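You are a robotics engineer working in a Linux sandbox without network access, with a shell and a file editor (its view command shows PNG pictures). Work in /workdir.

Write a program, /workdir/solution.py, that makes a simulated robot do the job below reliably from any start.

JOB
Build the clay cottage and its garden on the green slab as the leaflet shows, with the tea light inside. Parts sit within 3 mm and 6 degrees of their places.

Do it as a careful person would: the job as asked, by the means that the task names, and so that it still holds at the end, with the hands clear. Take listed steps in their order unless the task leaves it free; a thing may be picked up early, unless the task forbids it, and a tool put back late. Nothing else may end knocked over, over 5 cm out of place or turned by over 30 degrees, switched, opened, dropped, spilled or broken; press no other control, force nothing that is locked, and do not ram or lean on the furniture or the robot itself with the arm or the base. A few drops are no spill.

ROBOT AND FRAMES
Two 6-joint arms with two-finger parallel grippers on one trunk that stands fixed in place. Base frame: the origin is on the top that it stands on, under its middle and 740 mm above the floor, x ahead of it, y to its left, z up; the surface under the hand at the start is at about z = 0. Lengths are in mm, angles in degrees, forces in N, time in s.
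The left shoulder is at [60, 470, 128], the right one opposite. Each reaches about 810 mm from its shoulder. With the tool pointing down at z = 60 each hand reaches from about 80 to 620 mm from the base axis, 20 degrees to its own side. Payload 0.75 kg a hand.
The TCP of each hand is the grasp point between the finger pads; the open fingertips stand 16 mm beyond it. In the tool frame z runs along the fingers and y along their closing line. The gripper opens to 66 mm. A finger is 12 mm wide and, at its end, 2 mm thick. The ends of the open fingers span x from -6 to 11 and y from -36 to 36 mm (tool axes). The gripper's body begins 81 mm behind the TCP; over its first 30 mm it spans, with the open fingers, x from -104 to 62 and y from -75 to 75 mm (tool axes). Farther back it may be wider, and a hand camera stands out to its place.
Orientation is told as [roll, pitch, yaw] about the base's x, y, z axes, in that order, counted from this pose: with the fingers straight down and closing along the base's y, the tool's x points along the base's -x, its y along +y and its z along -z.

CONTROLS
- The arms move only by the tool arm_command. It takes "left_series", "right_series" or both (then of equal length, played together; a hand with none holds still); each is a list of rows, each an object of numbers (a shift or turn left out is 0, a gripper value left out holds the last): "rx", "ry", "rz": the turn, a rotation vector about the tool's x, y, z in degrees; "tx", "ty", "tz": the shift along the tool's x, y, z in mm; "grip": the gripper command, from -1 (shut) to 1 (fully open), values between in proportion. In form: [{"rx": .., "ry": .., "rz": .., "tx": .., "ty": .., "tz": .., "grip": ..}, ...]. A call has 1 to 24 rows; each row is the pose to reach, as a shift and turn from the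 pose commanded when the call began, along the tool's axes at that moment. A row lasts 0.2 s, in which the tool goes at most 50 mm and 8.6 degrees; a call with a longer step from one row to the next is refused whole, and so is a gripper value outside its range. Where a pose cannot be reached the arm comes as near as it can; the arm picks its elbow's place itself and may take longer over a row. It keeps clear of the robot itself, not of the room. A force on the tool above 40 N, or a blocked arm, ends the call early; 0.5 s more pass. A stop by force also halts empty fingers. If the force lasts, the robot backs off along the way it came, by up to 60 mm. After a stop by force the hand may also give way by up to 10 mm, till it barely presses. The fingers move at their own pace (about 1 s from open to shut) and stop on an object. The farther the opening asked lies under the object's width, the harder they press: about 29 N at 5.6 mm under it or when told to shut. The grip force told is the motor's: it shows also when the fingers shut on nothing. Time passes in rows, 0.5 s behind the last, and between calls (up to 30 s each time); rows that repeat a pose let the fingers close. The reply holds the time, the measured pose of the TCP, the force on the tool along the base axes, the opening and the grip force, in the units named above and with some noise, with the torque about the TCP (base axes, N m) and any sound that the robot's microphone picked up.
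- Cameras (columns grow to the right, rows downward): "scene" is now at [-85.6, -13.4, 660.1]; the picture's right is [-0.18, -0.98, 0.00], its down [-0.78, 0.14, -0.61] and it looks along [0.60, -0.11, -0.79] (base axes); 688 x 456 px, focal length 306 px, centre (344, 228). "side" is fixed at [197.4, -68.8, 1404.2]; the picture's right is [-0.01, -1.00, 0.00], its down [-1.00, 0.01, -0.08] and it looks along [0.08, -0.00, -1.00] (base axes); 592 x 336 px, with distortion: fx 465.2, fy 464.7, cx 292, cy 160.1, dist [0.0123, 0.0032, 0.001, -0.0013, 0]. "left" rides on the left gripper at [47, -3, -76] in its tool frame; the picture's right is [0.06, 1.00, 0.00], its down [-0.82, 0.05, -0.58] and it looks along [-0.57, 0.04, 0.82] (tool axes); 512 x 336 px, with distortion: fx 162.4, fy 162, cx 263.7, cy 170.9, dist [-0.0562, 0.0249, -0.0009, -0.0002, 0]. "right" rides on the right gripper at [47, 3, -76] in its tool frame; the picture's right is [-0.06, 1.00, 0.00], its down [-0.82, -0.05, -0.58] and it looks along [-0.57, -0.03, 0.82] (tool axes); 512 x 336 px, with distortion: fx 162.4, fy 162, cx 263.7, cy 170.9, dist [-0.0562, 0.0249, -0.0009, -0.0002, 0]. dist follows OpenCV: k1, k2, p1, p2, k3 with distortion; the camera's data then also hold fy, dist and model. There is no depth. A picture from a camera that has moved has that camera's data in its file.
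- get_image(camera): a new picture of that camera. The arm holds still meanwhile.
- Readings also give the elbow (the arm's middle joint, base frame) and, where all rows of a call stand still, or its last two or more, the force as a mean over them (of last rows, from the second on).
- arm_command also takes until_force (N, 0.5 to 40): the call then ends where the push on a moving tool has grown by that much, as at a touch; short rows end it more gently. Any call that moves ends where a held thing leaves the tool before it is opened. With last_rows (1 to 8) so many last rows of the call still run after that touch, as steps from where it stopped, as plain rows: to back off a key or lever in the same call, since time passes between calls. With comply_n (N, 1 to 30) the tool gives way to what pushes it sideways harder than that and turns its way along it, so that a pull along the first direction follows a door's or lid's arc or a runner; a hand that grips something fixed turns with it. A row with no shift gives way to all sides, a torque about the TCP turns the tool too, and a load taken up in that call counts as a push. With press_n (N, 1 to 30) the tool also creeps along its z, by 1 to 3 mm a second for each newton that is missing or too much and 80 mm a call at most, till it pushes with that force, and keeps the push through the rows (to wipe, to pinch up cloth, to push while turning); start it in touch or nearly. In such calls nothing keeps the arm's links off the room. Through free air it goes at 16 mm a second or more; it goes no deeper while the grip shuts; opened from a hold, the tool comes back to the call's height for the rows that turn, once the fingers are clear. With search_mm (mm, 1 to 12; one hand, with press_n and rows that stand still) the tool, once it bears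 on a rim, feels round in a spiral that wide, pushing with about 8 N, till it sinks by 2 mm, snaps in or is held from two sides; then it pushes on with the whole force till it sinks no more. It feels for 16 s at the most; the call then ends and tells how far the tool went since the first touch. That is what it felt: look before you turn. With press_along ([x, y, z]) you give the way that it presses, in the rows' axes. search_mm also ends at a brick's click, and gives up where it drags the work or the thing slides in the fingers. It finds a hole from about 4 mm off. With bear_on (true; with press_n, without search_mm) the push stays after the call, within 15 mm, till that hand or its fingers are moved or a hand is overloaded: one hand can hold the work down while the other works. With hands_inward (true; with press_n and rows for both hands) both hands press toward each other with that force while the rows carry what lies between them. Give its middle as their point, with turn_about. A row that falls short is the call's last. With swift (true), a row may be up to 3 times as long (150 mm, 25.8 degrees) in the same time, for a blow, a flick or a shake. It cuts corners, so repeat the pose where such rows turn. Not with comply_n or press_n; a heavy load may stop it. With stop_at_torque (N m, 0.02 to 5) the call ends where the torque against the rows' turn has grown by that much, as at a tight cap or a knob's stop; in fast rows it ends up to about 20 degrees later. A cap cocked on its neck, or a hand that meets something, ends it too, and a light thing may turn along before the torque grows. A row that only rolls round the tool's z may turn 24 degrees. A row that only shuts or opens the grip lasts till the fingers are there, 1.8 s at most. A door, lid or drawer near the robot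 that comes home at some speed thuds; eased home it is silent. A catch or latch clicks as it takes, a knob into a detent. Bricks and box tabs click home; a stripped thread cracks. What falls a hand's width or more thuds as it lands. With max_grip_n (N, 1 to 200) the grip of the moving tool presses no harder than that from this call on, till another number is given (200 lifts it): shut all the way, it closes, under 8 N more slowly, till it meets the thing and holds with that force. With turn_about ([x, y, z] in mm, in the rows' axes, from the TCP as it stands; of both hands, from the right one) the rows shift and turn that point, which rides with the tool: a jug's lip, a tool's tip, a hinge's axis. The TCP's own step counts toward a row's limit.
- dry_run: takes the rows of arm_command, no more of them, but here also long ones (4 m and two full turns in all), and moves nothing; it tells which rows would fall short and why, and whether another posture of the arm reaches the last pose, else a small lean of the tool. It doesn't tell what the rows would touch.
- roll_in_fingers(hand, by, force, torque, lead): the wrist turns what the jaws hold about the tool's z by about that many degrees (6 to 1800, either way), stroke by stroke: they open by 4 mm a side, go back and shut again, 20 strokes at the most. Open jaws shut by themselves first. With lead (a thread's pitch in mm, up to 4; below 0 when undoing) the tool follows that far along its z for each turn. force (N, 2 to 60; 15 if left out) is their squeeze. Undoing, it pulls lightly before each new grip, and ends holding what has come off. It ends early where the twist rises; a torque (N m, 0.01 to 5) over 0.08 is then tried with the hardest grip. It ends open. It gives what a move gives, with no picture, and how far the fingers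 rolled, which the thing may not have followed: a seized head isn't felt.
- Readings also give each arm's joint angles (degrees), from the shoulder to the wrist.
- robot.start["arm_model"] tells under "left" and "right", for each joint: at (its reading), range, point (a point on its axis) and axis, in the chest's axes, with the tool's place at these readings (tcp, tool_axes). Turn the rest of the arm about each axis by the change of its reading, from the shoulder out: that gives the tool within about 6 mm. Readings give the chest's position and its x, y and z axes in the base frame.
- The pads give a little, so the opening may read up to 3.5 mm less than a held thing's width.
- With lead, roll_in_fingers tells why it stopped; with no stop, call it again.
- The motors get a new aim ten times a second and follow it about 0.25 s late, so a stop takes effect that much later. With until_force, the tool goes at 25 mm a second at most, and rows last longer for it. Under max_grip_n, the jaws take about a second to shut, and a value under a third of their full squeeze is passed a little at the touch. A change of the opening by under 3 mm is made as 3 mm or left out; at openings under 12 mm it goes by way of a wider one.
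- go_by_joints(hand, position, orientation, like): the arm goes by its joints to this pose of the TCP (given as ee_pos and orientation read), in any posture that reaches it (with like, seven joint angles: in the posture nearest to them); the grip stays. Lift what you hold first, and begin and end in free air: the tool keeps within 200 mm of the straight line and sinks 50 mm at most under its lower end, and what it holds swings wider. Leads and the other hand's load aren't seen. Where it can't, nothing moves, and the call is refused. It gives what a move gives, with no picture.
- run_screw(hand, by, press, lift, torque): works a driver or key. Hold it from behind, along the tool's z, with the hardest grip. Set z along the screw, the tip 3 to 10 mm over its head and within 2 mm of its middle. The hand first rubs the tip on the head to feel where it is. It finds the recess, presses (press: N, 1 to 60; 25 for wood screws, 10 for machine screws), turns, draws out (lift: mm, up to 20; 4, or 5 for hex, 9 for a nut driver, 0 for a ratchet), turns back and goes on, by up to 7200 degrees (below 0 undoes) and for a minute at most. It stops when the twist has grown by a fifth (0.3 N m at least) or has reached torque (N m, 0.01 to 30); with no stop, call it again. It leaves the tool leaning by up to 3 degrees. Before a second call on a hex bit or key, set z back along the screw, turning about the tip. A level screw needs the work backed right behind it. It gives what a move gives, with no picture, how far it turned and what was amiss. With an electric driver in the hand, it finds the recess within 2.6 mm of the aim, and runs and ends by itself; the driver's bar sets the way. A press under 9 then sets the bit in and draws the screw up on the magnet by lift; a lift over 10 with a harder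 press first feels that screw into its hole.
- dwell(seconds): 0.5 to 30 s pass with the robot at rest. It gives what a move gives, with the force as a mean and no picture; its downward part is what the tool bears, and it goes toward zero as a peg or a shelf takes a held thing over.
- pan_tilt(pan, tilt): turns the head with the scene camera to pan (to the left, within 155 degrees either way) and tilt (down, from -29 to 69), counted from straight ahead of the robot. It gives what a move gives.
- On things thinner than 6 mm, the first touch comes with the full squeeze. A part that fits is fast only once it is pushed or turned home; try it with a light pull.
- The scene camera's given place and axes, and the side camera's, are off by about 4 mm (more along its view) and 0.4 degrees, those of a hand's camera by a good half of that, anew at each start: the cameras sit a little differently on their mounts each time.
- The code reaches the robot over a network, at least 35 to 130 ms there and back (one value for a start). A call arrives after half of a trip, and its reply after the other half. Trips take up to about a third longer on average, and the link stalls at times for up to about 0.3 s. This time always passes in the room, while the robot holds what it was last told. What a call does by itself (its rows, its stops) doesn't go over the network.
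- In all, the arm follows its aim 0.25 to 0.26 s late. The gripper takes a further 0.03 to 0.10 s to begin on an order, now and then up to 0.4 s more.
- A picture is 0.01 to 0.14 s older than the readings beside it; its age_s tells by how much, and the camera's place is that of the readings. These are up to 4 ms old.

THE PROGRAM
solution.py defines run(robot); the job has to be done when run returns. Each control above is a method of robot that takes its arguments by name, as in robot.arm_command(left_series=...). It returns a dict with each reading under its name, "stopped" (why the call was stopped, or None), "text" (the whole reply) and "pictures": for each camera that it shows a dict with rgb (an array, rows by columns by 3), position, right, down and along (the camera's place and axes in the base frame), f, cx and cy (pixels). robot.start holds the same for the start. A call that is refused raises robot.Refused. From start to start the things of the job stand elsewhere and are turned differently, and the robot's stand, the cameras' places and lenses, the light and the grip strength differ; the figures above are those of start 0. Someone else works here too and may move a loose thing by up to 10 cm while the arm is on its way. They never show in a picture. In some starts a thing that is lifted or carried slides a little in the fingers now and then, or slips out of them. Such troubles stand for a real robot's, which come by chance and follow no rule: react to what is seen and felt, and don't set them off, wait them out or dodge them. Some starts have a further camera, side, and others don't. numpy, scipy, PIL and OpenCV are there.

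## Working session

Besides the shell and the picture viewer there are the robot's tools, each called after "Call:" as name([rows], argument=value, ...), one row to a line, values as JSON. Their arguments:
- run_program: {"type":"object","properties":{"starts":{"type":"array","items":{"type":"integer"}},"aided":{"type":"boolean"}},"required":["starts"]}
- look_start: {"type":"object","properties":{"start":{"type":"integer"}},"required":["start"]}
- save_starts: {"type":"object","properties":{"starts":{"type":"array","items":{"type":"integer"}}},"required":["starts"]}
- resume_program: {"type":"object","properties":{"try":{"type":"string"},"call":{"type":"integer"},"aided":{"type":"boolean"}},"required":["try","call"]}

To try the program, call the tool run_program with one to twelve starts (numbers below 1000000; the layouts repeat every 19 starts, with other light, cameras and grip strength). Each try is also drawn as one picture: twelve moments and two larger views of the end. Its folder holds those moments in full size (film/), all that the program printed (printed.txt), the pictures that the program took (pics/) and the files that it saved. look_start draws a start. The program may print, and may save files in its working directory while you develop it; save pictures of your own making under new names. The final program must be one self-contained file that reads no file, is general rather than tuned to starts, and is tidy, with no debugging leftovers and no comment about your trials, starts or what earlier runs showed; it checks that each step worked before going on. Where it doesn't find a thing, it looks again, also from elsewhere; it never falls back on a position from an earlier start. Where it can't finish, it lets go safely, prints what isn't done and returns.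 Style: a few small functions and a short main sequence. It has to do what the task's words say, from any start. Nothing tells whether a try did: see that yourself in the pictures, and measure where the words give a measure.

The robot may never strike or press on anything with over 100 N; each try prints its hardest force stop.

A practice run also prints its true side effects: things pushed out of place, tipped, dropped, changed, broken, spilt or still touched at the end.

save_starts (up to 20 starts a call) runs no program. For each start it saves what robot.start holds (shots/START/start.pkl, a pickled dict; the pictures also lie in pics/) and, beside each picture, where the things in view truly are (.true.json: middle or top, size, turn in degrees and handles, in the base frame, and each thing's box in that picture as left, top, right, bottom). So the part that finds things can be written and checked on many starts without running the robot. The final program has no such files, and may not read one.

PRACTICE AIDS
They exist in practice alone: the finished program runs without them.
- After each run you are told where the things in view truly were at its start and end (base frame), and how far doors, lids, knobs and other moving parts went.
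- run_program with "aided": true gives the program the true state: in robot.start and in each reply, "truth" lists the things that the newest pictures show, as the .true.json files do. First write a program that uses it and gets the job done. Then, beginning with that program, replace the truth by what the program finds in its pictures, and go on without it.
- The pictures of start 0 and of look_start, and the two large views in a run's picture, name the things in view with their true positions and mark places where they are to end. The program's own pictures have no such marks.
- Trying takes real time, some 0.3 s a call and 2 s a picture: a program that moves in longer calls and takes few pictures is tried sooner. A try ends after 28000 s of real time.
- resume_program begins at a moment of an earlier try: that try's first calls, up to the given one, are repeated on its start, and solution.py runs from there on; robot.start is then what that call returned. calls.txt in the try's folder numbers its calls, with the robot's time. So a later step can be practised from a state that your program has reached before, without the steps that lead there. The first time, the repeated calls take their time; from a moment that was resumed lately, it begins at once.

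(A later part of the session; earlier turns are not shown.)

```bash
cd /workdir && cat src/a_geom.py src/b_kit.py
```

```text
"""Builds the clay cottage and its garden on the green slab.

The scene camera finds the kit, and both arms are calibrated on it with their hand cameras. Each part
is then measured from close by, picked up, lined up over its place under the eyes of both hands, set
in and checked. Lengths are in mm and angles in degrees; poses are 4x4 matrices in the base frame.
"""
import contextlib
import functools
import heapq
import itertools

import cv2
import numpy as np
from scipy import ndimage, optimize
from scipy.spatial import ConvexHull
from scipy.spatial.distance import cdist
from scipy.spatial.transform import Rotation


class Trouble(Exception):
    """A step has not worked."""


# ---------------------------------------------------------------- poses

UP = np.array([0.0, 0.0, 1.0])


def shift(x=0.0, y=0.0, z=0.0):
    T = np.eye(4)
    T[:3, 3] = x, y, z
    return T


def turn(x=0.0, y=0.0, z=0.0):
    """The turn by a rotation vector."""
    T = np.eye(4)
    T[:3, :3] = cv2.Rodrigues(np.radians([x, y, z]))[0]
    return T


def inv(T):
    out = np.eye(4)
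    out[:3, :3] = T[:3, :3].T
    out[:3, 3] = -T[:3, :3].T @ T[:3, 3]
    return out


def apply(T, points):
    return np.asarray(points) @ T[:3, :3].T + T[:3, 3]


def unit(v):
    return v / (np.linalg.norm(v, axis=-1, keepdims=True) + 1e-12)


def rotvec(T):
    return Rotation.from_matrix(T[:3, :3]).as_rotvec(degrees=True)


def nudged(T, step):
    """T shifted by step[:3] and turned about its own origin by step[3:], along the outer axes."""
    out = turn(*step[3:]) @ T
    out[:3, 3] = T[:3, 3] + step[:3]
    return out


def gap(A, B):
    """The step that nudges A into B."""
    return np.r_[B[:3, 3] - A[:3, 3], rotvec(B[:3, :3] @ A[:3, :3].T)]


def apart(A, B):
    step = gap(A, B)
    return np.linalg.norm(step[:3]), np.linalg.norm(step[3:])


def lean(T):
    return np.degrees(np.arccos(np.clip(T[2, 2], -1, 1)))


def heading(v):
    return np.degrees(np.arctan2(v[1], v[0]))


def grid(xs, ys, zs):
    return np.stack(np.meshgrid(xs, ys, zs), -1).reshape(-1, 3).astype(float)


# ---------------------------------------------------------------- solids

def rect(x0, x1, y0, y1):
    return [(x0, y0), (x1, y0), (x1, y1), (x0, y1)]


def oval(x, y, rx, ry=None, n=20):
    a = np.arange(n) * 2 * np.pi / n
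    grow = 1 + (np.pi / n) ** 2 / 3
    return list(zip(x + grow * rx * np.cos(a), y + grow * (ry or rx) * np.sin(a)))


def level(loop, z):
    return np.array([(x, y, z) for x, y in loop], float)


def band(low, high, colour):
    n = len(low)
    return [([np.array([low[i], low[(i + 1) % n], high[(i + 1) % n], high[i]])], colour) for i in range(n)]


def loft(rings, colour):
    """The faces (loops, colour) of a solid through anticlockwise rings, given from the bottom up."""
    faces = [([rings[0][::-1]], colour)]
    for low, high in zip(rings, rings[1:]):
        faces += band(low, high, colour)
    return faces + [([rings[-1]], colour)]


def lathe(profile, colour, x=0.0, n=20):
    return loft([level(oval(x, 0, r, n=n), z) for r, z in profile], colour)


def prism(loop, z0, z1, colour, pockets=(), paints=()):
    """An upright prism with pockets (loop, depth) and painted patches (loop, colour) on top."""
    faces = loft([level(loop, z0), level(loop, z1)], colour)
    bottom, top = faces[0][0], faces[-1][0]
    for hole, depth in pockets:
        top.append(level(hole[::-1], z1))
        faces += band(level(hole[::-1], z1 - depth), top[-1], colour)
        if depth < z1 - z0:
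            faces.append(([level(hole, z1 - depth)], colour))
        else:
            bottom.append(level(hole, z0))
    for patch, paint in paints:
        top.append(level(patch[::-1], z1))
        faces.append(([level(patch, z1)], paint))
    return faces


def moved(T, faces):
    return [([apply(T, loop) for loop in loops], colour) for loops, colour in faces]


def panel(outline, thickness, colour, windows=()):
    """A standing plate with its outline in x and z."""
    half = thickness / 2
    return moved(turn(x=90), prism(outline, -half, half, colour, [(w, thickness) for w in windows]))


def mirrored(half):
    """A whole outline from its right half, given from the bottom up."""
    return list(half) + [(-x, z) for x, z in half[::-1] if x]


class Solid:
    """A polyhedron with its edges in short pieces; it tells what it hides and how far off points are."""

    FACETS = unit(np.array([d for d in itertools.product(range(-2, 3), repeat=3) if np.gcd.reduce(d) == 1]))

    def __init__(self, faces):
        a = np.vstack([loop for loops, _ in faces for loop in loops])
        b = np.vstack([np.roll(loop, -1, 0) for loops, _ in faces for loop in loops])
        owner = np.repeat(np.arange(len(faces)), [sum(map(len, loops)) for loops, _ in faces])
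        first = np.searchsorted(owner, np.arange(len(faces)))
        self.corners, self.owner = a, owner
        self.colours = np.array([colour for _, colour in faces])
        areas = np.add.reduceat(np.cross(a, b), first) / 2
        self.normals, self.volume = unit(areas), (areas * a[first]).sum() / 3
        self.offsets = (self.normals * a[first]).sum(1)
        self.u = unit(np.cross(self.normals, [0.31, 0.57, 0.76]))
        self.v = np.cross(self.normals, self.u)
        self.flat = [(p * axis[owner]).sum(1) for p in (a, b) for axis in (self.u, self.v)]
        self.low, self.high = a.min(0), a.max(0)
        index = {tuple(key): i for i, key in enumerate(np.round(np.c_[a, b], 3) + 0.0)}
        twin = np.array([index.get(tuple(key), -1) for key in np.round(np.c_[b, a], 3) + 0.0])
        edges = np.flatnonzero(twin > np.arange(len(a)))
        counts = np.ceil(np.linalg.norm(b - a, axis=1)[edges] / 8).astype(int)
        edges = np.repeat(edges, counts)
        self.pieces = [a[edges] + (b - a)[edges] * np.concatenate([(np.arange(n) + end) / n for n in counts])[:, None]
                       for end in (0, 1)]
        self.sides = np.c_[owner[edges], owner[twin[edges]]]
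        bend = (self.normals[self.sides[:, 0]] * self.normals[self.sides[:, 1]]).sum(1)
        self.painted = self.colours[self.sides[:, 0]] != self.colours[self.sides[:, 1]]
        self.sharp = (bend < 0.75) | self.painted
        dots = np.vstack([a, self.pieces[0]])
        self.dots = dots[np.unique(np.round(dots / 4), axis=0, return_index=True)[1]]
        self.facets = np.unique(np.vstack([self.FACETS, ConvexHull(a).equations[:, :3]]).round(3), axis=0)
        self.hull = (a @ self.facets.T).max(0)
        self.middle = (self.low + self.high) / 2

    def distance(self, points, radii, far):
        """The least distance of balls from the solid's hull, in its own frame, or far if it is more."""
        near = np.maximum(self.low - points, points - self.high).max(1) - radii < far
        return np.min((points[near] @ self.facets.T - self.hull).max(1) - radii[near], initial=far)

    def hides(self, eye, points):
        """Which of the points lie behind the solid as seen from the eye, all in its own frame."""
        rays = points - eye + 1e-9
        t0, t1 = (self.low - eye) / rays, (self.high - eye) / rays
        stop = 1 - 0.4 / np.linalg.norm(rays, axis=1)
        enter, leave = np.minimum(t0, t1).max(1), np.maximum(t0, t1).min(1)
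        near = (enter < np.minimum(leave, stop)) & (leave > 0)
        out = np.zeros(len(points), bool)
        height = self.normals @ eye - self.offsets
        front = np.flatnonzero(height > 0)
        if near.any() and len(front):
            rays = rays[near].T
            t = -height[front, None] / np.minimum(self.normals[front] @ rays, -1e-9)
            u, v = ((axis[front] @ eye)[:, None] + t * (axis[front] @ rays) for axis in (self.u, self.v))
            rim = np.flatnonzero(height[self.owner] > 0)
            face = np.searchsorted(front, self.owner[rim])
            ua, va, ub, vb = (c[rim, None] for c in self.flat)
            v = v[face]
            crossed = ((va > v) != (vb > v)) & (u[face] < ua + (v - va) * ((ub - ua) / (vb - va + 1e-12)))
            inside = np.logical_xor.reduceat(crossed, np.searchsorted(face, np.arange(len(front))))
            out[near] = (inside & (t < stop[near])).any(0)
        return out


# ---------------------------------------------------------------- the kit

HOUSE = shift(-30, 18)
TRUNK_HOLE = shift(78, 35)
TOADSTOOL_HOLES = [shift(88, -18), shift(-3, -67), shift(-88, -55)]
RACK_SLOTS = [shift(y=y, z=-12) for y in (105, 50, -5, -60, -115)]
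BLOCK_HOLES = [shift(0, -35), shift(-28, -85), shift(28, -85)]
BLOCK_SOCKET = shift(-30, 85)


def slab_faces():
    pockets = [(rect(-87.4, 27.4, y - 4.4, y + 4.4), 11) for y in (-14, 50)]
    pockets += [(oval(*HOUSE[:2, 3], 19.5, n=28), 6), (oval(*TRUNK_HOLE[:2, 3], 7.35), 14)]
    pockets += [(oval(*T[:2, 3], 4.4, n=14), 12) for T in TOADSTOOL_HOLES + [shift(30, -58), shift(86, -58)]]
    stones = [(oval(x, y, 10, 6), "white") for x, y in ((-44, -37), (-39, -53), (-45, -69))]
    return prism(rect(-112.5, 112.5, -82.5, 82.5), -20, 0, "lawn", pockets, stones)


def stand_faces(x, y, paint, pockets=()):
    faces = prism(rect(-x, x, -y, y), -18, 0, "wood", pockets)
    top, _ = faces.pop(5)
    return [(top, paint)] + faces


def wall_faces(windows, doorway=()):
    outline = mirrored([(57, 0), (57, 62), (50.1, 62), (47.7, 57), (47.7, 41), (38.3, 41), (38.3, 57), (35.9, 62)])
    return panel(outline + list(doorway), 8, "cream", [rect(x - 8, x + 8, 31.3, 47.4) for x in windows])


def gable_faces():
    outline = mirrored([(27.3, 0), (27.3, 31), (36.7, 31), (36.7, 0), (46, 0), (46, 48.2), (0, 85)])
    return panel(outline, 8, "cream", [rect(-8, 8, 28.2, 44.3)])


def roof_faces():
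    slopes = panel(mirrored([(0, 39.3), (48.5, 0), (54.2, 7.5), (11, 44.3)]), 113.1, "red")
    ridge = prism(rect(-56.5, 56.5, -11, 11), 44.2, 64, "red", [(rect(19.5, 32.5, -6.5, 6.5), 12)])
    return moved(turn(z=90), slopes) + ridge


def chimney_faces():
    peg = loft([level(rect(-w, w, -w, w), z) for w, z in ((4.6, 0), (6, 2.2), (6, 13))], "brown")
    return peg + prism(rect(-10, 10, -10, 10), 12.3, 32, "brown", [(oval(0, 0, 4.5, n=12), 8)])


def fence_faces():
    picket = panel(mirrored([(4, 12.3), (4, 38.5), (1, 41.6)]), 6, "white")
    faces = [face for x in range(-28, 29, 14) for face in moved(shift(x), picket)]
    for x, z in ((-28, 17.3), (28, 29.3)):
        faces += panel(rect(-27, 27, z, z + 5), 3.7, "white")
        faces += lathe([(2.5, 0), (3.9, 2.2), (3.9, 12.4)], "white", x, 12)
    return faces


class Kind:
    """A sort of thing: its shape, how many turns about z leave it the same, and the tilts in which it may rest."""

    freedom, wobble = np.ones(6), 0.0

    def __init__(self, name, faces, symmetry=1, tilts=(0,)):
        self.name, self.faces, self.solid = name, faces, Solid(faces)
        self.attitudes = [turn(x=tilt) for tilt in tilts]
        self.turns = [turn(z=360 * i / symmetry) for i in range(symmetry)]
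        self.round = symmetry == ROUND
        self.paint = faces[0][1]
        painted = self.solid.corners[self.solid.colours[self.solid.owner] == self.paint]
        self.heart = (painted.min(0) + painted.max(0)) / 2
        self.girth = np.sort(np.ptp(painted, axis=0))[1:].mean() / 2
        self.radius = np.linalg.norm(self.solid.corners - self.heart, axis=1).max()


ROUND = 48
FLAT = (0, 35, 65, 90, 122)
BOARD = Kind("board", prism(rect(-440, 440, -165, 165), -9, 0, "wood"))
SLAB = Kind("slab", slab_faces())
RACK = Kind("rack", stand_faces(70, 140, "pine or cream"), 2)
BLOCK = Kind("block", stand_faces(55, 115, "pine", [(oval(*T[:2, 3], 4.5, n=14), 12) for T in BLOCK_HOLES]
                                  + [(rect(-36.5, -23.5, 78.5, 91.5), 12)]))
DOOR = Kind("door", panel(mirrored([(12, 0), (12, 48), (9.2, 54)]), 8, "blue"), 2, FLAT)
DOOR.attitudes.append(turn(y=90))
LIGHT = Kind("tea light", lathe([(19, 0), (19, 16.4), (17.3, 18)], "white", n=28)
             + lathe([(2.5, 17.5), (3.9, 22.3), (0.7, 34.2)], "flame", n=10), ROUND, (0, 24, 90, 139))
FRONT = Kind("doorway wall", wall_faces([19], [(-27.3, 0), (-27.3, 51.4), (-0.7, 51.4), (-0.7, 0)]),
             1, FLAT + (-35, -65, -90, -122))
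BACK = Kind("back wall", wall_faces([-18, 18]), 2, FLAT)
GABLE = Kind("gable", gable_faces(), 2, FLAT)
ROOF = Kind("roof", roof_faces(), 1, (0, 127, -127))
CHIMNEY = Kind("chimney", chimney_faces(), 4, (0, 90, 180))
TRUNK = Kind("trunk", lathe([(5.6, 0), (6.9, 2.3), (6.9, 48), (3.9, 48.01), (3.9, 60), (2.6, 62.2)], "brown", n=16),
             ROUND, (0, 90))
CROWN = Kind("crown", lathe([(14.7, 0), (21.6, 7), (23.4, 15), (22.4, 27), (18.1, 35.2), (9, 42.2)], "leaf", n=24), ROUND)
CROWN.freedom = np.repeat([1, 0], 3)  # Its outline doesn't tell how it is turned.
FENCE = Kind("fence", fence_faces(), 2, FLAT)
TOADSTOOL = Kind("toadstool", lathe([(10.3, 22.2), (11.9, 26.9), (10, 33.5), (4.3, 37.5)], "red")
                 + lathe([(2.3, 0), (3.9, 2.4), (3.9, 23)], "white", n=12), ROUND, (0, 71, 100, 135, 180))
TOADSTOOL.wobble = 1.5  # The pads don't hold its round cap square.
RACK_LOAD = [BACK, FRONT, GABLE, GABLE, DOOR]
FULL_RACK = Kind("rack", RACK.faces + [face for kind, T in zip(RACK_LOAD, RACK_SLOTS) for face in moved(T, kind.faces)])


class Thing:
    """One thing on the table, with its pose once that is known, and the pose in which a hand lost it, if one did."""

    def __init__(self, kind, T=None):
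        self.kind, self.solid, self.freedom, self.T = kind, kind.solid, kind.freedom, T
        self.tries, self.lost = 0, None

    @property
    def middle(self):
        return apply(self.T, self.solid.middle)

    def spans(self, point):
        """Whether the point lies over or under the thing."""
        return (abs(apply(inv(self.T), point)) < self.solid.high)[:2].all()

    def twin(self, T):
        """The pose nearest to its own in which the thing looks just as it would in the pose T."""
        if self.kind.round:
            M = inv(T) @ self.T
            return T @ turn(z=heading((M[0, 0] + M[1, 1], M[1, 0] - M[0, 1])))
        return max((T @ S for S in self.kind.turns), key=lambda twin: (twin * self.T)[:3, :3].sum())


def clearance(balls, things, far=30.0):
    """How far the balls (x, y, z, radius) keep off the table and the things."""
    points, radii = balls[:, :3], balls[:, 3]
    far = min(far, (points[:, 2] - radii).min())
    for thing in things:
        far = thing.solid.distance((points - thing.T[:3, 3]) @ thing.T[:3, :3], radii, far)
    return far
```

```bash
cd /workdir && cat src/c_arm.py src/d_view.py
```

```text
# ---------------------------------------------------------------- the arms

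DOWN = np.diag([-1.0, 1.0, -1.0, 1.0])
LOWEST, HIGHEST = np.array([[-30, -80, 30, -120, 13, -163], [105, 65, 158, 120, 117, 163]])
RESERVE = np.array([10, 3.5, 12, 30, 7, 10])
PARKED = np.array([5.0, -20, 105, 0, 85, 0])
FRICTION = np.array([0.11, 0.19, 0.12, 0.15, 0.16, 0.15])
SOFTNESS = np.array([1, 1, 1, 3, 3, 3])
FINGERTIP = np.array([3.7, 0.0, 12.0])


def finger_balls():
    balls = [(x, 16, -70, 12) for x in (-8, 8)]
    for z in (15, 12, 8, 4, -1, -7, -14, -22, -31, -41, -52):
        back = 16 - z
        r = 0.9 + 0.125 * back
        for x in np.linspace(-1.2 - 0.3 * back + r, 8.6 + 0.27 * back - r, 4):
            balls.append((x, 0.1 * back + r, z, r + 0.3))
    return np.array(balls)


FOOT = Solid(lathe([(100, 0), (111, 25), (118, 50), (116, 88), (55, 260)], "grey"))
FINGER_BALLS = finger_balls()
HAND_BALLS = np.array([(-83, 0, -114, 33), (-45, 0, -125, 22), (52, 0, -82, 12), (33, 0, -87, 8),
                       (0, 0, -125, 33), (0, 0, -160, 36), (0, 0, -200, 42)]
                      + [(x, y, -92, 14) for x in (-9, 9) for y in range(-63, 64, 14)], float)


def placed_balls(T, balls):
    return np.c_[apply(T, balls[:, :3]), balls[:, 3]]


def hand_balls(T, width):
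    finger = FINGER_BALLS + (0, width / 2, 0, 0)
    return placed_balls(T, np.vstack([HAND_BALLS, finger, finger * (1, -1, 1, 1)]))


class Chain:
    """An arm's kinematics, with errors in its six joints, its stand (six) and its camera's mount (six)."""

    def __init__(self, side, errors=np.zeros(18)):
        self.side, self.errors = side, errors
        self.signs = np.array([side, 1, 1, side, 1, side])
        self.stand = nudged(shift(60, -470 * side, 128), errors[6:12])

    def links(self, q):
        a = (q + self.errors[:6]) * self.signs
        elbow = self.stand @ turn(z=a[0]) @ turn(y=a[1]) @ shift(59.55, 0, 300) @ turn(y=a[2])
        wrist = elbow @ shift(z=300) @ turn(z=a[3]) @ turn(y=a[4]) @ turn(z=a[5])
        return self.stand, elbow, wrist, wrist @ shift(z=199.77)

    def tool(self, q):
        return self.links(q)[-1]

    def off_foot(self, balls):
        return FOOT.distance(balls[:, :3] - self.stand[:3, 3] * (1, 1, 0), balls[:, 3], 30)

    def levers(self, q):
        """How far the elbow, the wrist and the tool rise for a degree of each joint."""
        heights = np.array([[T[2, 3] for T in self.links(q + step)[1:]] for step in 0.1 * np.eye(7, 6)])
        return (heights[:6] - heights[6]).T / 0.1

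    def sag(self, q, volume):
        """How far each joint gives under the weight of the arm and of so much clay in its hand."""
        elbow, wrist, tool = self.levers(q)
        return -0.061 * (elbow + wrist) - (0.04 + 1.5e-7 * volume * SOFTNESS) * tool

    def pressed(self, T, depth):
        """The aim, so deep below a pose at which the tool is held up, that makes the joints press straight down."""
        q = self.joints(T)
        lever = self.levers(q)[2]
        return self.tool(q - depth * SOFTNESS * lever / (SOFTNESS @ lever ** 2))

    def joints(self, T):
        local = inv(self.stand) @ T
        wrist = apply(local, (0, 0, -199.77))
        upper, span = np.hypot(59.55, 300), np.linalg.norm(wrist)
        slope = np.degrees(np.arccos(wrist[2] / span))
        rise, fall = (np.degrees(np.arccos(max(-1, min(1, (a * a + span * span - b * b) / (2 * a * span)))))
                      for a, b in ((upper, 300), (300, upper)))
        M = (turn(z=heading(wrist)) @ turn(y=slope + fall)).T @ local
        a = [heading(wrist), slope - rise - 11.227, rise + fall + 11.227,
             heading(M[:, 2]), lean(M), heading((-M[2, 0], M[2, 1]))]
        return np.array(a) * self.signs - self.errors[:6]

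    def reach(self, T, reserve=0):
        """The joint angles for a tool pose, or None where it is out of easy reach by more than the reserve."""
        q = self.joints(T)
        return q if (q > LOWEST - reserve).all() and (q < HIGHEST + reserve).all() else None


class Arm:
    """One arm: where it is and what it holds, and moves along joint paths that allow for sag and friction."""

    def __init__(self, robot, name):
        self.robot, self.name = robot, name
        self.nominal = self.chain = Chain(1 if name == "right" else -1)
        self.held = self.hold = self.grasp = self.other = None
        self.read(robot.start)
        self.mount = inv(self.tool) @ camera_pose(robot.start["pictures"][name])
        self.aim, self.adrift = self.q, True

    def read(self, reply):
        T = shift(*reply[self.name + "_ee_pos"])
        T[:3, :3] = Rotation.from_euler("xyz", reply[self.name + "_orientation"], degrees=True).as_matrix()
        self.q = self.nominal.joints(T @ DOWN)
        self.width = reply[self.name + "_gripper_width"]

    @property
    def tool(self):
        return self.chain.tool(self.q)

    @property
    def lens(self):
        return nudged(self.mount, self.chain.errors[12:])

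    def balls(self, q, width=None):
        shoulder, elbow, wrist, tool = self.chain.links(q)
        crook = apply(elbow @ turn(y=-q[2]), (-60, 0, 0))
        spine = np.vstack([np.linspace(elbow[:3, 3], wrist[:3, 3], 9)[:-1], np.linspace(shoulder[:3, 3], crook, 5)])
        return np.vstack([np.c_[spine, [32] * 8 + [48] * 5], hand_balls(tool, self.width if width is None else width)])

    def bare_room(self, q, things, width):
        """How far the arm alone, opened to this width, would keep off itself and, beyond a margin for its
        bulky parts, off the things."""
        balls = self.balls(q, width)
        forearm, upper_arm, hand = np.split(balls, (8, 13))
        own = min(self.chain.off_foot(hand), between(hand, upper_arm) - 30, between(hand[:1], forearm) + 20)
        if own < 25:
            # The robot's own guard goes by the aim as it is sent.
            own = min(own, self.nominal.off_foot(hand_balls(self.nominal.tool(q - self.nominal.sag(q, 0)), width)))
        balls[:, 3] += (balls[:, 3] - 3).clip(0, 20) / 4
        return min(clearance(balls, things), 4 * own)

    def room(self, q, things):
        """How far the arm, with what it holds, keeps off the things, itself and the other arm."""
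        balls, room = self.balls(q), self.bare_room(q, things, self.width)
        if self.held:
            dots = np.insert(apply(self.chain.tool(q) @ self.hold, self.held.solid.dots), 3, 1, axis=1)
            balls, room = np.vstack([balls, dots]), clearance(dots, things, room)
        return min(room, between(balls, self.other.balls(self.other.q)))

    def raised(self, T, rise):
        """A tool pose lifted by the rise, and drawn off the arm's own foot if it is close to that."""
        outward = (T[:3, 3] - self.chain.stand[:3, 3]) * (1, 1, 0)
        return shift(*rise * UP + unit(outward) * max(0, 140 - np.linalg.norm(outward))) @ T

    def anchor(self):
        """Repeats the aim as an absolute pose, after which the pose that rows count from is known."""
        T = self.nominal.tool(self.aim)
        angles = Rotation.from_matrix((T @ DOWN)[:3, :3]).as_euler("xyz", degrees=True)
        self.read(self.robot.go_by_joints(hand=self.name, position=T[:3, 3].tolist(),
                                          orientation=angles.tolist(), like=np.insert(self.aim, 2, 0).tolist()))
        self.adrift = False

    def send(self, aims):
        """Plays the joint aims as rows; a stop is a Trouble."""
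        for first in range(0, len(aims), 22):
            start, part = inv(self.nominal.tool(self.aim)), aims[first:first + 22]
            steps = [gap(np.eye(4), start @ self.nominal.tool(q)) for q in part]
            rows = [dict(zip(("tx", "ty", "tz", "rx", "ry", "rz"), map(float, step))) for step in steps]
            reply = self.robot.arm_command(**{self.name + "_series": rows})
            self.read(reply)
            self.aim = part[-1]
            if reply["stopped"] or "short" in reply["text"]:
                self.aim, self.adrift = self.q, True
                raise Trouble(f"the {self.name} arm didn't get there ({reply['stopped'] or 'out of reach'})")

    def play(self, postures):
        """Plays a posture a row, each joint led by as much as its load and its friction hold it back."""
        last, sense, aims = self.q, 0, []
        for q in postures:
            sag = self.chain.sag(q, self.held.solid.volume if self.held else 0)
            sense, last = np.clip(sense + (q - last) / 0.1, -1, 1), q
            aims.append(q - sag + sense * (FRICTION + 0.57 * abs(sag)))
        self.send(aims + aims[-1:])

    def follow(self, path, pace=1.0):
        """Goes through the joint postures, easing in and out."""
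        knots = np.vstack([np.linspace(a, b, 8, endpoint=False) for a, b in zip([self.q] + path, path)] + [path[-1]])
        poses = [self.nominal.tool(q) for q in knots]
        costs = [max(np.divide(apart(A, B), (27, 5.5))) + 1e-6 for A, B in zip(poses, poses[1:])]
        along = np.r_[0, np.cumsum(costs)] / pace
        count = int(np.ceil(along[-1] + 1.2))
        speeds = np.minimum(1, 0.4 * (1 + np.minimum(np.arange(count), np.arange(count)[::-1])))
        marks = np.cumsum(speeds) / speeds.sum() * along[-1]
        self.play(np.stack([np.interp(marks, along, column) for column in knots.T], 1))

    def glide(self, *poses, pace=0.3):
        """Moves the tool through the poses in straight lines."""
        path = []
        for start, end in zip((self.tool,) + poses, poses):
            count = int(max(np.divide(apart(start, end), (12, 6)))) + 1
            path += [self.chain.reach(nudged(start, gap(start, end) * (i + 1) / count), RESERVE) for i in range(count)]
        if any(q is None for q in path):
            raise Trouble(f"the {self.name} arm is at the end of its reach")
        self.follow(path, pace)

    def settle(self, T, within=1.0):
        """Goes to a pose through free air, and corrects what it misses."""
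        aim = T
        for _ in range(6):
            self.glide(aim, pace=0.25)
            if apart(self.tool, T)[0] < within:
                return
            aim = shift(*0.25 * gap(self.tool, T)[:3]) @ aim

    def travel(self, goal, things):
        """Goes to a posture by a clear way, if it can by one that leads plainly over the things or round the other arm."""
        def detours(q):
            raised = [q - (0, rise, 0, 0, 0, 0) for rise in (8, 18)]
            folded = [np.r_[yaw, PARKED[1:5] - (15, 0, 0, 0), q[5]] for yaw in (q[0], min(q[0], 25))]
            backed = self.chain.reach(self.chain.tool(q) @ shift(z=-60), RESERVE)
            firsts = [[], raised[:1], raised[1:]] + [[backed]] * (backed is not None)
            return [first + second for first in firsts for second in ([], folded[:1], folded[1:])]

        @functools.cache
        def clear(a, b, margin):
            steps = np.linspace(a, b, int(np.max(abs(np.subtract(b, a)) / (1.5, 1.5, 2, 4, 4, 7))) + 2)[1:]
            return all(self.room(q, things) >= min(margin, *(room - 2 + np.abs(q - end).max() for end, room in ends))
                       for first in range(4) for q in steps[first::4])

        ends = [(q, self.room(q, things)) for q in (self.q, goal)]
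        ways = [[self.q] + out + back[::-1] + [goal] for out in detours(self.q) for back in detours(goal)]
        for margin, way in itertools.product((20, 8), sorted(ways, key=length)):
            if all(clear(tuple(a), tuple(b), margin) for a, b in zip(way, way[1:])):
                break
        else:
            note("no plain way", self.name, self.q, goal, ends[0][1], ends[1][1]) #dev
            way = winding_way(self.q, goal, lambda a, b: clear(tuple(a), tuple(b), 12))
        self.follow(way[1:], 1.0 if margin > 8 else 0.6)
        if self.adrift:
            self.anchor()

    def grip(self, width):
        if abs(width - self.width) < 1:
            return
        rows = [{"grip": float(np.clip(width / 33 - 1, -1, 1))}]
        self.read(self.robot.arm_command(**{self.name + "_series": rows}))

    def feel(self):
        """Checks by the fingers' opening that the held part is still between them."""
        part = self.held
        part.T = self.tool @ self.hold
        if abs(self.width - self.grasp.width + 1.5) > 3.2:
            self.held, part.T, part.lost = None, None, part.T
            raise Trouble(f"the {part.kind.name} is not in the {self.name} hand")

    def viewpoints(self, target, distances, slopes):
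        """Postures from which the camera has the target in the clear part of its picture."""
        for distance, slope, side, roll in itertools.product(distances, slopes, range(0, 360, 20), (0, 180)):
            sight = shift(*target) @ turn(z=side) @ turn(y=-slope) @ DOWN @ shift(z=-distance) @ turn(z=roll)
            q = self.chain.reach(sight @ turn(y=10) @ shift(*-self.lens[:3, 3]))
            if q is not None:
                yield q


def length(way):
    return np.linalg.norm(np.diff(way, axis=0) / (1, 1, 1, 2, 2, 2), axis=1).sum()


def winding_way(start, goal, clear):
    """A clear way between two postures, grown at random from both ends."""
    random, trees = np.random.default_rng(0), ([[start]], [[goal]])
    for i in range(1500):
        via = random.uniform(LOWEST, HIGHEST)
        way = min(trees[i % 2], key=lambda way: length([way[-1], via]))
        way = way + [way[-1] + (via - way[-1]) * min(1, 25 / length([way[-1], via]))]
        if clear(*way[-2:]):
            trees[i % 2].append(way)
            other = min(trees[1 - i % 2], key=lambda other: length([other[-1], way[-1]]))
            if clear(way[-1], other[-1]):
                return other + way[::-1] if i % 2 else way + other[::-1]
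    raise Trouble("the arm finds no clear way")


def between(balls, others, padding=0.0):
    """The least distance between two sets of balls, their radii grown by the padding's share."""
    return (cdist(balls[:, :3], others[:, :3]) - (balls[:, 3:] + others[:, 3]) * (1 + padding)).min()


def camera_pose(picture):
    u, _, v = np.linalg.svd(np.c_[picture["right"], picture["down"], picture["along"]])
    T = shift(*picture["position"])
    T[:3, :3] = u @ v
    return T


# ---------------------------------------------------------------- pictures

# Ranges of log(red / green), log(blue / green) and log brightness, counted from those of the table's wood.
PAINTS = {"lawn": [(-0.6, -0.22), (-0.45, 0.05), (-1.8, 0.7)], "leaf": [(-0.9, -0.3), (-0.4, 0.08), (-1.8, -0.1)],
          "blue": [(-1.2, -0.22), (0.3, 1.4), (-1.2, 0.7)], "red": [(0.22, 1.4), (-0.4, 0.35), (-1.6, 0.6)],
          "brown": [(0.04, 0.28), (-0.4, 0.14), (-1.7, -0.25)], "white": [(-0.32, -0.04), (0.08, 0.44), (-0.6, 2)],
          "cream": [(-0.3, -0.04), (0.04, 0.36), (-0.6, 2)], "pine": [(-0.22, 0.04), (-0.1, 0.14), (0.22, 2)],
          "flame": [(-0.2, 0.4), (-1.2, 0), (-0.4, 2)]}
# How far shade and the light thrown back by nearby things may widen those ranges.
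SHADE = np.array([(-0.14, 0.07), (-0.26, 0.05), (-0.4, 0.3)])
WOOD = np.array([0.2, -0.33])

# A finger's cross-sections: z, its span in x, and its span outward from the gripping line.
FINGER_SECTIONS = [(16, -1.5, 9, 0.3, 3), (-39, -18, 20, 6, 22), (-46, -20, 26.5, 6.5, 25), (-53, -23, 27.5, 7, 26),
                   (-59, -22, 24, 7.5, 26), (-61, -17, 18, 7.5, 25), (-80, -17, 18, 7.5, 25), (-80, -19, 18, -40, 42),
                   (-90, -19, 10, -40, 42)]


class Edges:
    """Points on the edges of a thing that a picture should show: in space, in the picture, the way
    across the edge out of the face that shows, that face's paint, and whether the paint ends there."""

    def __init__(self, *columns):
        self.columns = columns
        self.points, self.pixels, self.across, self.paints, self.outline = columns

    def __len__(self):
        return len(self.points)

    def only(self, keep):
        return Edges(*(column[keep] for column in self.columns))


class View:
    """A picture with its camera's pose, and what of the robot stands in its way."""

    freedom = np.ones(6)

    def __init__(self, picture, T, balls=(), wood=None):
        self.image, self.T, self.balls = picture["rgb"], T, np.reshape(balls, (-1, 4))
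        self.focal = np.array([picture["f"], picture.get("fy", picture["f"])])
        self.centre = np.array([picture["cx"], picture["cy"]]) - 0.5
        self.distortion = np.array(picture.get("dist", np.zeros(5)), float)
        self.size = np.array(self.image.shape[1::-1])
        self.frame = np.pad(np.zeros(self.size[::-1] - 6, np.uint8), 3, constant_values=1)
        self.mask, self.wood, self.q, self.doubt = self.frame, wood, None, None
        self.tints = {}

    def tones(self):
        soft = cv2.GaussianBlur(np.float32(self.image), (0, 0), 0.7) + 8
        return np.log(np.dstack([soft[..., 0] / soft[..., 1], soft[..., 2] / soft[..., 1], soft.mean(2)]))

    def table_tone(self):
        """The tone that the table's wood has for this camera."""
        top = grid(range(0, 560, 10), range(-450, 450, 10), 0)
        top = top[apply(inv(self.T), top)[:, 2] > 50]
        tones = self.tones[self.index(self.project(top[self.shows(top, [])]))]
        wood = np.median(tones, 0)
        for _ in range(3):
            wood = np.median(tones[(abs(tones - wood) / (1, 1, 5)).max(1).argsort()[:len(tones) // 2]], 0)
        return wood

    def tint(self, paint, shaded=False):
        """How well each pixel has the paint's colour, from 0 to 1."""
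        if (paint, shaded) not in self.tints:
            tint = self.tint(paint) if shaded else 0
            for one in paint.split(" or "):
                low, high = np.float32((PAINTS[one] + shaded * SHADE).T + self.wood)
                inside = (0.5 + np.minimum(self.tones - low, high - self.tones) / np.float32([0.06, 0.06, 0.2])).clip(0, 1)
                tint = np.maximum(tint, inside[..., 0] * inside[..., 1] * inside[..., 2] * (0.8 if shaded else 1))
            self.tints[paint, shaded] = np.float16(tint * (self.mask == 0))
        return self.tints[paint, shaded]

    def vivid(self):
        """The image with the wood's grain and shadows toned down and all other colours strengthened."""
        wood = unit(np.exp([WOOD[0], 0, WOOD[1]]))
        return cv2.transform(np.float32(self.image), 2.2 * np.eye(3) - 1.4 * np.outer(wood, wood))

    def contrasts(self):
        """For eight directions, how much of an edge across it each pixel has, from 0 to 1."""
        soft = cv2.GaussianBlur(self.vivid, (0, 0), 1.0)
        gx, gy = cv2.Sobel(soft, -1, 1, 0) / 8, cv2.Sobel(soft, -1, 0, 1) / 8
        angles = np.float32(np.arange(8) * np.pi / 8)
        slopes = np.sqrt([cv2.transform((gx * np.cos(a) + gy * np.sin(a)) ** 2, np.ones((1, 3))) for a in angles])
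        excess = (slopes - 0.7 * np.roll(slopes, 4, 0) - 1).clip(0)
        return np.float16(1.3 * excess / (excess + 8) * (self.mask == 0))

    def index(self, pixels):
        places = pixels.round().clip(0, self.size - 1).astype(int)
        return places[..., 1], places[..., 0]

    def mask_fingers(self, lens, width, margin):
        self.mask = self.frame.copy()
        for side in (-1, 1):
            rings = [level(rect(x0 - margin, x1 + margin, side * (width / 2 + y0 - margin),
                                side * (width / 2 + y1 + margin)), z) for z, x0, x1, y0, y1 in FINGER_SECTIONS]
            for pair in zip(rings, rings[1:]):
                corners = self.pixels(apply(inv(lens), np.vstack(pair))).round().astype(np.int32)
                cv2.fillConvexPoly(self.mask, cv2.convexHull(corners), 1)
        self.mask = cv2.dilate(self.mask, np.ones((5, 5)))

    def pixels(self, local):
        x, y = (local[:, :2] / np.maximum(local[:, 2:], 1)).T
        k1, k2, p1, p2, k3 = self.distortion
        r = np.minimum(x * x + y * y, 5)
        gain = 1 + r * (k1 + r * (k2 + r * k3))
        bent = x * gain + 2 * p1 * x * y + p2 * (r + 2 * x * x), y * gain + p1 * (r + 2 * y * y) + 2 * p2 * x * y
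        return np.stack(bent, 1) * self.focal + self.centre

    def project(self, points):
        return self.pixels(apply(inv(self.T), np.reshape(points, (-1, 3))))

    def shows(self, points, things):
        eye = self.T[:3, 3]
        seen = self.mask[self.index(self.project(points))] == 0
        for thing in things:
            if seen.any():
                back = inv(thing.T)
                seen[seen] = ~thing.solid.hides(apply(back, eye), apply(back, points[seen]))
        centres = self.balls[:, :3] - eye
        along = unit(points - eye) @ centres.T
        nearest = along.clip(0, np.linalg.norm(points - eye, axis=1, keepdims=True))
        off = (centres ** 2).sum(1) + nearest * (nearest - 2 * along)
        return seen & (off > (self.balls[:, 3] + 2) ** 2).all(1)

    def edges(self, thing, others=(), spacing=2.0):
        solid, local = thing.solid, inv(self.T) @ thing.T
        front = (solid.normals @ inv(local)[:3, 3] > solid.offsets)[solid.sides]
        outline = front[:, 0] != front[:, 1]
        pieces = np.flatnonzero(outline | (solid.sharp & front[:, 0]))
        a, b = (apply(local, end[pieces]) for end in solid.pieces)
        chords = self.pixels(b) - self.pixels(a)
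        lengths = np.linalg.norm(chords, axis=1) * (np.minimum(a[:, 2], b[:, 2]) > 15)
        total = np.r_[0, np.cumsum(lengths)]
        marks = np.arange(spacing / 2, total[-1], spacing)
        j = np.searchsorted(total, marks) - 1
        points = apply(self.T, a[j] + (b - a)[j] * ((marks - total[j]) / lengths[j])[:, None])
        second = (3 * front + (solid.normals @ thing.T[2, :3])[solid.sides])[pieces[j]].argmax(1)
        across = unit(chords)[j, ::-1] * np.where(second[:, None], (1, -1), (-1, 1))
        paints = solid.colours[solid.sides[pieces[j], second]]
        edges = Edges(points, self.project(points), across, paints, (outline | solid.painted)[pieces[j]])
        seen = self.shows(points, [thing] + [other for other in others if other is not thing])
        return edges.only(seen & (paints != "wood"))


def sample(image, pixels):
    """The image's values at an array of places, whose last axis is (column, row)."""
    places = pixels.astype(np.float32).reshape(len(pixels), -1, 2)
    values = cv2.remap(image, places, None, cv2.INTER_CUBIC, borderMode=cv2.BORDER_REPLICATE)
    return values.reshape(pixels.shape[:-1] + image.shape[2:])
```

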